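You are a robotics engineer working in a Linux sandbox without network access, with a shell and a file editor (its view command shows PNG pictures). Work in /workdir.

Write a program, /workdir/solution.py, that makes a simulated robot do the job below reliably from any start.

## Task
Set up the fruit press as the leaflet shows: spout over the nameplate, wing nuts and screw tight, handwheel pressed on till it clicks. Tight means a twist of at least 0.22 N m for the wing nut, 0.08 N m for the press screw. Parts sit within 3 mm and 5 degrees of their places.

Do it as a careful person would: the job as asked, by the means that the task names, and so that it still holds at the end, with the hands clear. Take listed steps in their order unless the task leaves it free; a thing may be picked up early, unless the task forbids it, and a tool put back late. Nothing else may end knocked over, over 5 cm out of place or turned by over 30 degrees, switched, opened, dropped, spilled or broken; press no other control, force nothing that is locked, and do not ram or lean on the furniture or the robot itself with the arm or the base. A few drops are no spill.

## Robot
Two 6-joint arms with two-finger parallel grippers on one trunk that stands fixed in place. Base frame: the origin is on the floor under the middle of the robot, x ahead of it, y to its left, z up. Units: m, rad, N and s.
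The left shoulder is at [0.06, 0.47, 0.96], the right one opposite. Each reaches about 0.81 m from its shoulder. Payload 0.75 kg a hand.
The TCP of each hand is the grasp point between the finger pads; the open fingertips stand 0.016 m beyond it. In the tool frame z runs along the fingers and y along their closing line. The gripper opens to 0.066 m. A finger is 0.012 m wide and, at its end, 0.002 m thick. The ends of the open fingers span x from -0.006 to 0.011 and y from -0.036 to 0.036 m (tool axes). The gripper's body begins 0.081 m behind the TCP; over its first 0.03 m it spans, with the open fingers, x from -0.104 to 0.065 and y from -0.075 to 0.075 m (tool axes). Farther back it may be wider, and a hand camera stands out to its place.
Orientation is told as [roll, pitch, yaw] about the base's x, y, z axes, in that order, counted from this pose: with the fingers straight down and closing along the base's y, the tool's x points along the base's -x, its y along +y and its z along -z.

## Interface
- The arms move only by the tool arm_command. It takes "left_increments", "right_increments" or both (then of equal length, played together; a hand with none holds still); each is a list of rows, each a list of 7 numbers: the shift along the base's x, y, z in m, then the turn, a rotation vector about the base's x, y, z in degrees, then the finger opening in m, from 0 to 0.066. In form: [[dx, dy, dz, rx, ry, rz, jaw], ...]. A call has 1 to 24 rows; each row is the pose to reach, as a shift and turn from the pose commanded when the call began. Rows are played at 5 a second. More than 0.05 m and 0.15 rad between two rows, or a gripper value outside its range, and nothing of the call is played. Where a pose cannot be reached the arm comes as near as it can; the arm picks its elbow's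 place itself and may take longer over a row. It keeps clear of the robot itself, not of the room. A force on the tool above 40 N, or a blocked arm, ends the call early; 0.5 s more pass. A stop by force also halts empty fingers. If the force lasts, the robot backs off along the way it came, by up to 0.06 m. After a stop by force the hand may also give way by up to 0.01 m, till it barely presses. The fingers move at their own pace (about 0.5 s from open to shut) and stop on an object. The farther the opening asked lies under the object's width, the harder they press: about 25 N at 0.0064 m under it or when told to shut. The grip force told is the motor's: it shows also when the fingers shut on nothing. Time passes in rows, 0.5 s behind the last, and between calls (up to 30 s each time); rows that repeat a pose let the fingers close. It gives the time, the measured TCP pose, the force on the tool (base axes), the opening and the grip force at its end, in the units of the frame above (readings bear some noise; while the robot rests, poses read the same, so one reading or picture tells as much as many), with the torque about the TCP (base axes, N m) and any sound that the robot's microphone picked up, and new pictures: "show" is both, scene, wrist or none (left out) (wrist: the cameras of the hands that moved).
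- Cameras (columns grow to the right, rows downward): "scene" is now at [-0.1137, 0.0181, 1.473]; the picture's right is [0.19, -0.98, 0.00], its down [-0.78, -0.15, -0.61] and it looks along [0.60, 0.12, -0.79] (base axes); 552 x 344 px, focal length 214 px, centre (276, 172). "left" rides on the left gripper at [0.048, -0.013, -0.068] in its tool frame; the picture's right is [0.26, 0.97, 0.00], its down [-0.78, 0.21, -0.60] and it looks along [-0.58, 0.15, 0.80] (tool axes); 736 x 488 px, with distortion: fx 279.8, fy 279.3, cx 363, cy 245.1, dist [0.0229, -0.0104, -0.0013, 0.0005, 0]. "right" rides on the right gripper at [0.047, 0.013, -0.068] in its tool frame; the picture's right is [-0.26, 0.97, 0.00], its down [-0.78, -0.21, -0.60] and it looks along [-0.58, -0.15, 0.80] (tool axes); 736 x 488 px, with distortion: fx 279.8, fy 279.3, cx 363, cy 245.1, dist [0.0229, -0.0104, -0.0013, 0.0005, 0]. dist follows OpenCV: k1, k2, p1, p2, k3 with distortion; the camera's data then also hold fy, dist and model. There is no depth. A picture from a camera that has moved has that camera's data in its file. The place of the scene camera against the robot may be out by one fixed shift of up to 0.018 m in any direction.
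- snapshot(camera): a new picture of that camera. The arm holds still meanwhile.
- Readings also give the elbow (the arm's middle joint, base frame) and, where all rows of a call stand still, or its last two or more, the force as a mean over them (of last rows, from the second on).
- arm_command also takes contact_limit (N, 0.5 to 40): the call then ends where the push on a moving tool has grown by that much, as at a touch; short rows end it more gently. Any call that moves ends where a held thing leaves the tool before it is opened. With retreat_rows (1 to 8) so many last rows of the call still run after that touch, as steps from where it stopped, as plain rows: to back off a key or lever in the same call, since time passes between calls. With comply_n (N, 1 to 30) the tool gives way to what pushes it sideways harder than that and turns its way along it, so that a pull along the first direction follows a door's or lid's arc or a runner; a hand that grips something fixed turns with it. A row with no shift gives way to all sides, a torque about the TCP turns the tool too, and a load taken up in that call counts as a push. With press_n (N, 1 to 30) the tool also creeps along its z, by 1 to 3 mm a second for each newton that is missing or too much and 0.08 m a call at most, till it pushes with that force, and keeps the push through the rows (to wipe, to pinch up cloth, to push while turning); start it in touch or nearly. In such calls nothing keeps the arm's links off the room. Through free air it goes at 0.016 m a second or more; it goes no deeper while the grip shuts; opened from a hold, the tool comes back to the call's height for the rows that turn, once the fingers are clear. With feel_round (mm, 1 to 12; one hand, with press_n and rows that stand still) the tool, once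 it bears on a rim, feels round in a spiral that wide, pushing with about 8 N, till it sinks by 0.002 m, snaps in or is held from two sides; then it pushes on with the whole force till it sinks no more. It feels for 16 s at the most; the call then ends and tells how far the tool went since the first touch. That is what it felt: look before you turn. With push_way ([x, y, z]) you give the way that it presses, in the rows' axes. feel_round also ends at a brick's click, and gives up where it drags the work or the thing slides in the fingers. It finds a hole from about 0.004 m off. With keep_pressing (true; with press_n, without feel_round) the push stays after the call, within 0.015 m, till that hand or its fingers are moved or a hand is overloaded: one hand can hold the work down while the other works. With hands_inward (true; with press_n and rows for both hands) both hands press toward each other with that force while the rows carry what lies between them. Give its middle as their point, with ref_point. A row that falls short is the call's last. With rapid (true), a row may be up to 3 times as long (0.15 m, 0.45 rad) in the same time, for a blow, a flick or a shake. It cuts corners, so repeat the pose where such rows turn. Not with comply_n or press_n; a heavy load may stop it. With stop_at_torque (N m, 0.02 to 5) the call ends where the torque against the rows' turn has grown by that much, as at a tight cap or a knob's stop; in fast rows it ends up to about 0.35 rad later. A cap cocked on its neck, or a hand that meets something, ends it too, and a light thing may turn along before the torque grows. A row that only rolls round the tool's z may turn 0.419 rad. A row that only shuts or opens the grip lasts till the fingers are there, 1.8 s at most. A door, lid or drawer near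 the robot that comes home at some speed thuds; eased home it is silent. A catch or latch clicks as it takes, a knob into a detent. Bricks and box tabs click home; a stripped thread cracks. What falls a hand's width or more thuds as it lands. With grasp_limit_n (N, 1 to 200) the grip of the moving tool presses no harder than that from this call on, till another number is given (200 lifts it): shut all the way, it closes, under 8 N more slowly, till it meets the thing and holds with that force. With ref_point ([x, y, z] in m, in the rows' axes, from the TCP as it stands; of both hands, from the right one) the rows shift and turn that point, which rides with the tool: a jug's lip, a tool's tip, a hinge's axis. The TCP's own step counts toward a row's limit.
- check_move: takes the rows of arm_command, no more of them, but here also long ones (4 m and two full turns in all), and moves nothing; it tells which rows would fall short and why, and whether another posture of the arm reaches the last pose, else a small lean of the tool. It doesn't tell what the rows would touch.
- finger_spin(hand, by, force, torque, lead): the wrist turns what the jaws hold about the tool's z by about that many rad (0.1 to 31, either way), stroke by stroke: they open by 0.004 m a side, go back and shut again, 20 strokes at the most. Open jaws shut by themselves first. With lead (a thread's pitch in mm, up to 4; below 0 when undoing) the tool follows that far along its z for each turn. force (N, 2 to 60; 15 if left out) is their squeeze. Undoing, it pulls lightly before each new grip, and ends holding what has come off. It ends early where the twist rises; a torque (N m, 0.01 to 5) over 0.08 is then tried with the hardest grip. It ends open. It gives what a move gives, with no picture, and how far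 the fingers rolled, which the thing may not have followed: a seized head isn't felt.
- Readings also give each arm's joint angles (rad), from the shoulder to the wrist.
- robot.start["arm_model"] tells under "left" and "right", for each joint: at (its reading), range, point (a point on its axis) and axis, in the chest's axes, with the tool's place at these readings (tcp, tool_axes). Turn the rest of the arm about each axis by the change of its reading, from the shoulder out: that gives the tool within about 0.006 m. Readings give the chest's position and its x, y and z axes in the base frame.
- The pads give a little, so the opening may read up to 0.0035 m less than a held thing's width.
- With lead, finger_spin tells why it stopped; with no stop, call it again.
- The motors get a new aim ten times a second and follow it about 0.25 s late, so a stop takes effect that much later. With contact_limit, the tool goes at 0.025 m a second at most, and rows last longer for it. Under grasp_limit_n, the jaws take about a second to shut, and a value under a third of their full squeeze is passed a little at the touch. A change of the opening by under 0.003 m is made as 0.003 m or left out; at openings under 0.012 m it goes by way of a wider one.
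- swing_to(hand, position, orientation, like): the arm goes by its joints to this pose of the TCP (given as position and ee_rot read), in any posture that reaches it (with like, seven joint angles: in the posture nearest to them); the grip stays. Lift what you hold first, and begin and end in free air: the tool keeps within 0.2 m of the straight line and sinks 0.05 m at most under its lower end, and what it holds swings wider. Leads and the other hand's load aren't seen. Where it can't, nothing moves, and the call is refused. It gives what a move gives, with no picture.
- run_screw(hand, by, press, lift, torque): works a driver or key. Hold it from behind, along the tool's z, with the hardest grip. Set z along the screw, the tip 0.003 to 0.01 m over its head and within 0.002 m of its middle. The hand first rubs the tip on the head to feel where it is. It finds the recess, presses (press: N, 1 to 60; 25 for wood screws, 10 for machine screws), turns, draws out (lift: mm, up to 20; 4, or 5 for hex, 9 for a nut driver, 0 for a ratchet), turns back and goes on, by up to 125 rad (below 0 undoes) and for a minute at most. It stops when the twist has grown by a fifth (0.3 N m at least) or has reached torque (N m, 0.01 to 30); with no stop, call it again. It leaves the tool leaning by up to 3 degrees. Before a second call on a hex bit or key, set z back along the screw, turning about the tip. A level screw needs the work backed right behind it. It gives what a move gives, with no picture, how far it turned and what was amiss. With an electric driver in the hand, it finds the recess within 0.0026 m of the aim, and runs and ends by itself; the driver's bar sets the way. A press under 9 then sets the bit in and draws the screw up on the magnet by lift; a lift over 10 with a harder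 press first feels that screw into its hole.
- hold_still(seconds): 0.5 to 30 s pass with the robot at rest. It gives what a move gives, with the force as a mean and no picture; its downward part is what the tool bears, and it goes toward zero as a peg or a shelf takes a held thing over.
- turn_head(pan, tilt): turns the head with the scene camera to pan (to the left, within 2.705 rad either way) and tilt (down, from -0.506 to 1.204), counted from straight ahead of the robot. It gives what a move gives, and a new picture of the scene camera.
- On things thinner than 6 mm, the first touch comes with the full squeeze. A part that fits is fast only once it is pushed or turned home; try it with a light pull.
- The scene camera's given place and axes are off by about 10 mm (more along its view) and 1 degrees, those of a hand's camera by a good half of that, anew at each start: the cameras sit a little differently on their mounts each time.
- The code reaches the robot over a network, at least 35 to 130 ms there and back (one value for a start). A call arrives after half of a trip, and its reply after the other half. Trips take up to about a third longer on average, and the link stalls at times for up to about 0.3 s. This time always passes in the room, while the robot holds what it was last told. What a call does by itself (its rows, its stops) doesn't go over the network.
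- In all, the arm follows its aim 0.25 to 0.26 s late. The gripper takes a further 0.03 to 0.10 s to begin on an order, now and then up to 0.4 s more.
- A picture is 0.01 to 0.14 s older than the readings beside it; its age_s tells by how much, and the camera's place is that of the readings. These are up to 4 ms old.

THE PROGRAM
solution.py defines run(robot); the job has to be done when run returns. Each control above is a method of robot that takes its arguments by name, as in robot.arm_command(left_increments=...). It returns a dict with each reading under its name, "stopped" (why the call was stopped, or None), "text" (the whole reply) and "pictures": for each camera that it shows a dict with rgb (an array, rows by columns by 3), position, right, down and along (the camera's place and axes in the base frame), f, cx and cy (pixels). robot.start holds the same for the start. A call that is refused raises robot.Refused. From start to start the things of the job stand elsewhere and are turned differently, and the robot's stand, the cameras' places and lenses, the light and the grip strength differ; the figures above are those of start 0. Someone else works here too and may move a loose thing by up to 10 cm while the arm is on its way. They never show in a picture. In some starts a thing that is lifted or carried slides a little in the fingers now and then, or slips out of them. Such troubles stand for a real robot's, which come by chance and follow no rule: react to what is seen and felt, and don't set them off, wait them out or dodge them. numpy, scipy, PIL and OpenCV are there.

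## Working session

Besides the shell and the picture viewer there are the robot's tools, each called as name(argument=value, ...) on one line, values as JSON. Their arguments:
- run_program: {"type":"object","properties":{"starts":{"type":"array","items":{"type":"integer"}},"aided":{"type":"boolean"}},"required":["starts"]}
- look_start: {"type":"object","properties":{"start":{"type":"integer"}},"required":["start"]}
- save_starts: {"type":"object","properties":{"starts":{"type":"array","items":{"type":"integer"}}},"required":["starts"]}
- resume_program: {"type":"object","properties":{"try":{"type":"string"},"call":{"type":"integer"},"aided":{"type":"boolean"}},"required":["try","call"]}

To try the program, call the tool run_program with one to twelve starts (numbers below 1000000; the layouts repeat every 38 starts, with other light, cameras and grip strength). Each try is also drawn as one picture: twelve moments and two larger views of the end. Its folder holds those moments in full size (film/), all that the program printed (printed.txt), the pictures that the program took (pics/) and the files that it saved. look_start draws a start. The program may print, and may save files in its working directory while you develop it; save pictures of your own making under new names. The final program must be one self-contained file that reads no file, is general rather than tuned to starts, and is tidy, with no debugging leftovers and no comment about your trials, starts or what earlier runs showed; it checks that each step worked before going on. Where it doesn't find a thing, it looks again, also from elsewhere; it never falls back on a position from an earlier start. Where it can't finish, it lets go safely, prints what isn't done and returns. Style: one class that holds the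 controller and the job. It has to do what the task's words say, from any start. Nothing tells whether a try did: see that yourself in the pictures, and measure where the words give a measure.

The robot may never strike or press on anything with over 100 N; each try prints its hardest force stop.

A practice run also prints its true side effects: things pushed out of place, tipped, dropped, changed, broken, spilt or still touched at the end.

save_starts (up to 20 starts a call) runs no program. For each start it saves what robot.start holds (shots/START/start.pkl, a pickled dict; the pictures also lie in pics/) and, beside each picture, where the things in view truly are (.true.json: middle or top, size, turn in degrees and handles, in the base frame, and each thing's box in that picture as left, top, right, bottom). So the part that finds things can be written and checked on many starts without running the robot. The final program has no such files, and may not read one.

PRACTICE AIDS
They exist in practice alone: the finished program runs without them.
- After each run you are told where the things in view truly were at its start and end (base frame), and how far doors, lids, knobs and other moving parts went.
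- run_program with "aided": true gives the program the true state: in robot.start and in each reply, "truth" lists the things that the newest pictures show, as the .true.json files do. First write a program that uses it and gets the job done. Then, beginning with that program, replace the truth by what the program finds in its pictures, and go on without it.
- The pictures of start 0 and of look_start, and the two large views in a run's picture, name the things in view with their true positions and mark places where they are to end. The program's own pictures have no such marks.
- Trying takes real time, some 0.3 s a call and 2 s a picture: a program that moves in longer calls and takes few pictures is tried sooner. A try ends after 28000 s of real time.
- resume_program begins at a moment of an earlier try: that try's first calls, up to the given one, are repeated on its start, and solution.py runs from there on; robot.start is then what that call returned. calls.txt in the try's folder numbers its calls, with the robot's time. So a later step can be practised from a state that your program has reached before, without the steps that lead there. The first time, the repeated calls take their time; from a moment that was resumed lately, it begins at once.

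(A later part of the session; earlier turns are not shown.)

```bash
cd /workdir && cmp solution.py runs/061_start1081/solution.py && echo "solution.py = tried version"; head -3 runs/061_start1050/calls.txt | cut -c1-200; grep -n -i "stop\|slip\|left the\|thud" runs/061_start105{0,3,6}/calls.txt | grep -v stop_at_torque | cut -c1-220 | head; grep -n "stopped on its way" -B6 solution.py | head -30
python3 - <<'E'
import cv2,glob,numpy as np,re
ims=[]
for d in sorted(glob.glob('/workdir/runs/061_*')):
    im=cv2.imread(sorted(glob.glob(d+'/film/*'))[-1])
    b,g,r=[im[...,k].astype(int) for k in range(3)]
    m=((r>110)&(r>2*g)&(r>2.2*b)).astype(np.uint8);m[:,:200]=0;m[:,440:]=0;m[:170]=0
    y,x=np.nonzero(m);cx,cy=int(np.median(x)),int(np.median(y))+18
    c=cv2.resize(im[cy-62:cy+58,cx-65:cx+65],None,fx=3,fy=3,interpolation=cv2.INTER_CUBIC)
    cv2.putText(c,d[-4:],(5,25),0,.8,(0,255,255),2);ims.append(c)
cv2.imwrite('/workdir/dev/z.png',np.vstack([np.hstack(ims[i:i+4]) for i in (0,4,8)]))
# base x, y, yaw; pan x, y, yaw; centred parts; nuts (mm, degrees), from the run's reply
D={1048:((354,33,-121),(339,40,-118),[(353,33),(354,32),(353,32)],[(405,119),(302,-53)]),
1049:((414,-47,-89),(398,-46,-90),[(415,-46),(414,-47),(414,-46)],[(416,-147),(413,53)]),
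1050:((390,-51,98),(405,-50,98),[(390,-50)],[(376,48),(404,-150)]),
1051:((416,-56,-97),(401,-54,-97),[(416,-55)],[(429,43),(403,-155)]),
1052:((359,23,-106),(345,27,-106),[(358,22)],[(386,119),(331,-74)]),
1053:((397,-51,-71),(383,-57,-71),[(398,-51),(396,-51),(397,-50)],[(364,43),(430,-146)]),
1054:((391,-41,125),(404,-33,124),[(391,-40)],[(447,-123),(334,42)]),
1055:((386,-53,-92),(372,-53,-93),[(386,-52),(385,-53)],[(390,47),(381,-153)]),
1056:((384,-45,-77),(370,-49,-77),[(385,-44),(385,-46)],[(361,52),(407,-142)]),
1057:((385,-56,84),(400,-57,84),[(384,-55),(384,-54),(385,-57)],[(395,43),(375,-156)]),
1058:((381,-46,-85),(366,-47,-85),[(380,-45)],[(372,54),(389,-145)]),
1081:((329,42,-92),(314,42,-92),[(330,41),(329,41)],[(332,142),(325,-58)])}
for s,(b,p,c,n) in D.items():
    u=lambda a:np.array([np.cos(np.radians(a)),np.sin(np.radians(a))]);B=np.array(b[:2])
    print(s,'pan %.1f mm %d deg'%(np.linalg.norm(np.array(p[:2])+15*u(p[2]+90)-B),p[2]-b[2]),'centred %.1f'%max(np.linalg.norm(B-x) for x in c),'nuts %.1f'%max(min(np.linalg.norm(B+k*u(b[2])-x) for k in(-100,100)) for x in n))
E
```

```text
solution.py = tried version
1 1.9 s swing_to
2 3.2 s swing_to
3 6.9 s arm_command
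1029-                pose = forward(hand, q)
1030-                way = offset(poses[-1], pose)
1031-                heavy = self.span(pose[:3, 3], [hand]) > 0.52 and shoulder - q[1] > (0.02 if self.held[hand] else 0.045)
1032-                if np.linalg.norm(way[:3]) > 0.03 or np.linalg.norm(way[3:]) > 0.11 or share == 1 or heavy:
1033-                    poses.append(pose)
1034-                    shoulder = q[1]
1035:        need(self.play(hand, poses[1:] + poses[-1:] * 2), "the arm was stopped on its way")
1048 pan 1.8 mm 3 deg centred 1.4 nuts 0.6
1049 pan 1.4 mm -1 deg centred 1.4 nuts 0.7
1050 pan 1.1 mm 0 deg centred 1.0 nuts 0.1
1051 pan 0.2 mm 0 deg centred 1.0 nuts 0.9
1052 pan 0.4 mm 0 deg centred 1.4 nuts 1.0
1053 pan 1.1 mm 0 deg centred 1.0 nuts 0.7
1054 pan 0.7 mm -1 deg centred 1.0 nuts 1.4
1055 pan 1.3 mm -1 deg centred 1.0 nuts 1.5
1056 pan 0.9 mm 0 deg centred 1.4 nuts 0.7
1057 pan 0.6 mm 0 deg centred 2.2 nuts 0.7
1058 pan 0.3 mm 0 deg centred 1.4 nuts 0.9
1081 pan 0.5 mm 0 deg centred 1.4 nuts 0.5
```

View /workdir/dev/z.png

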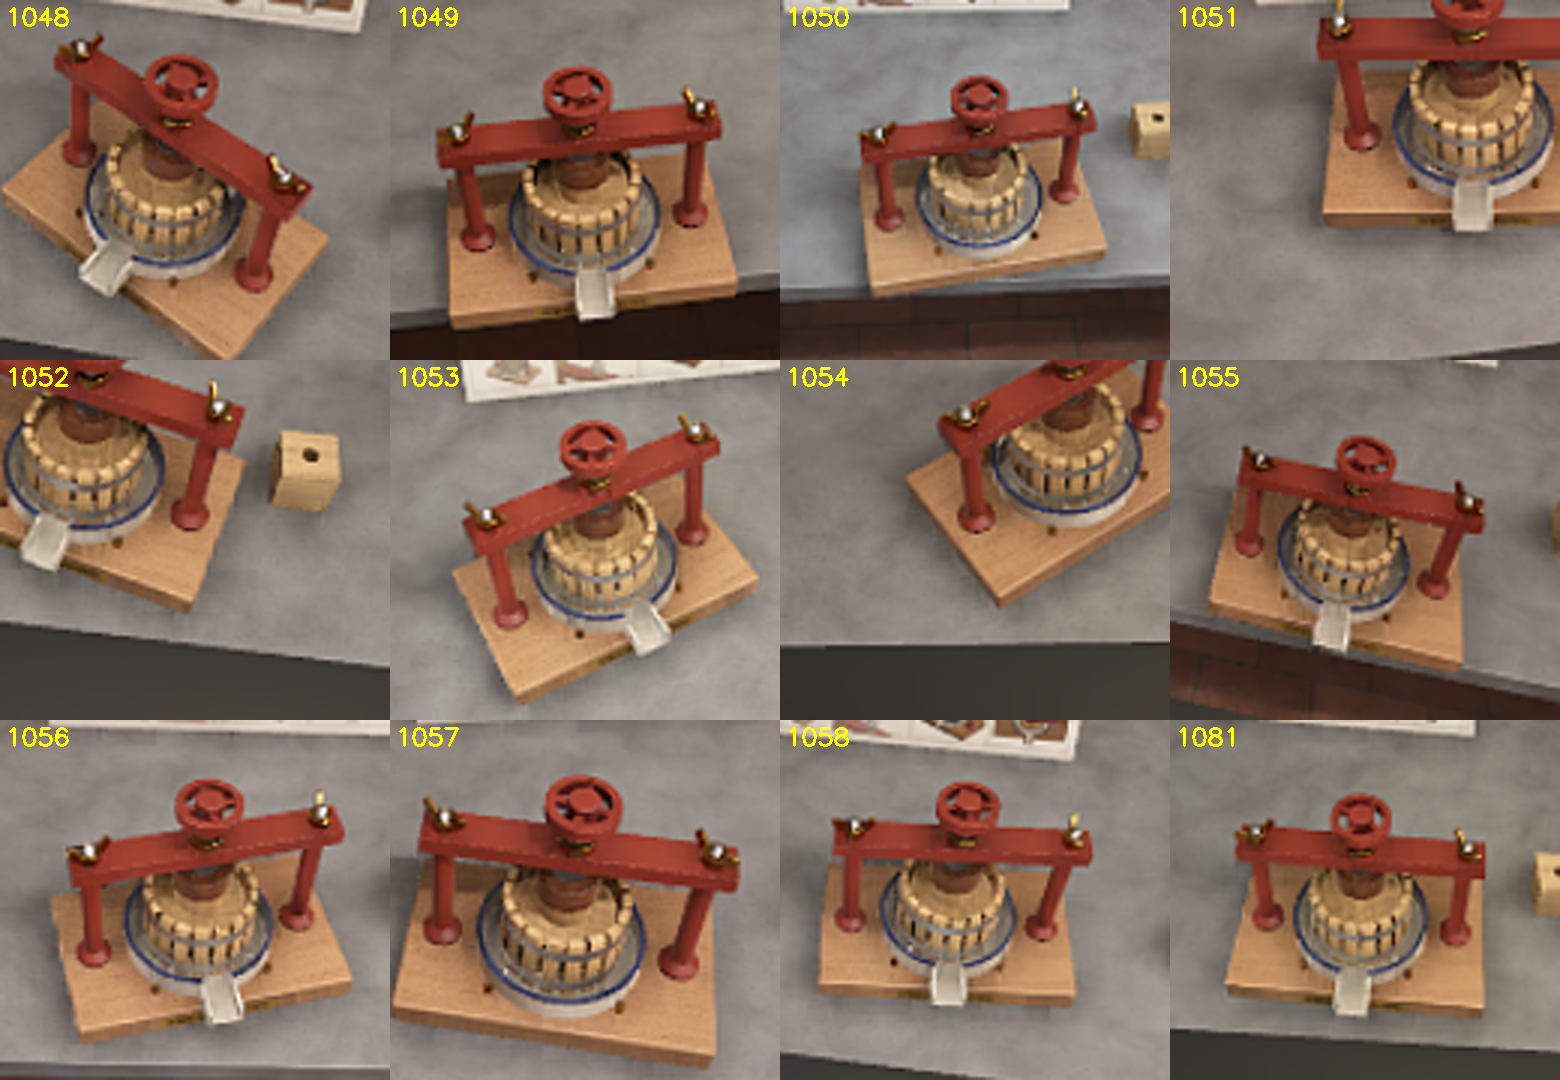

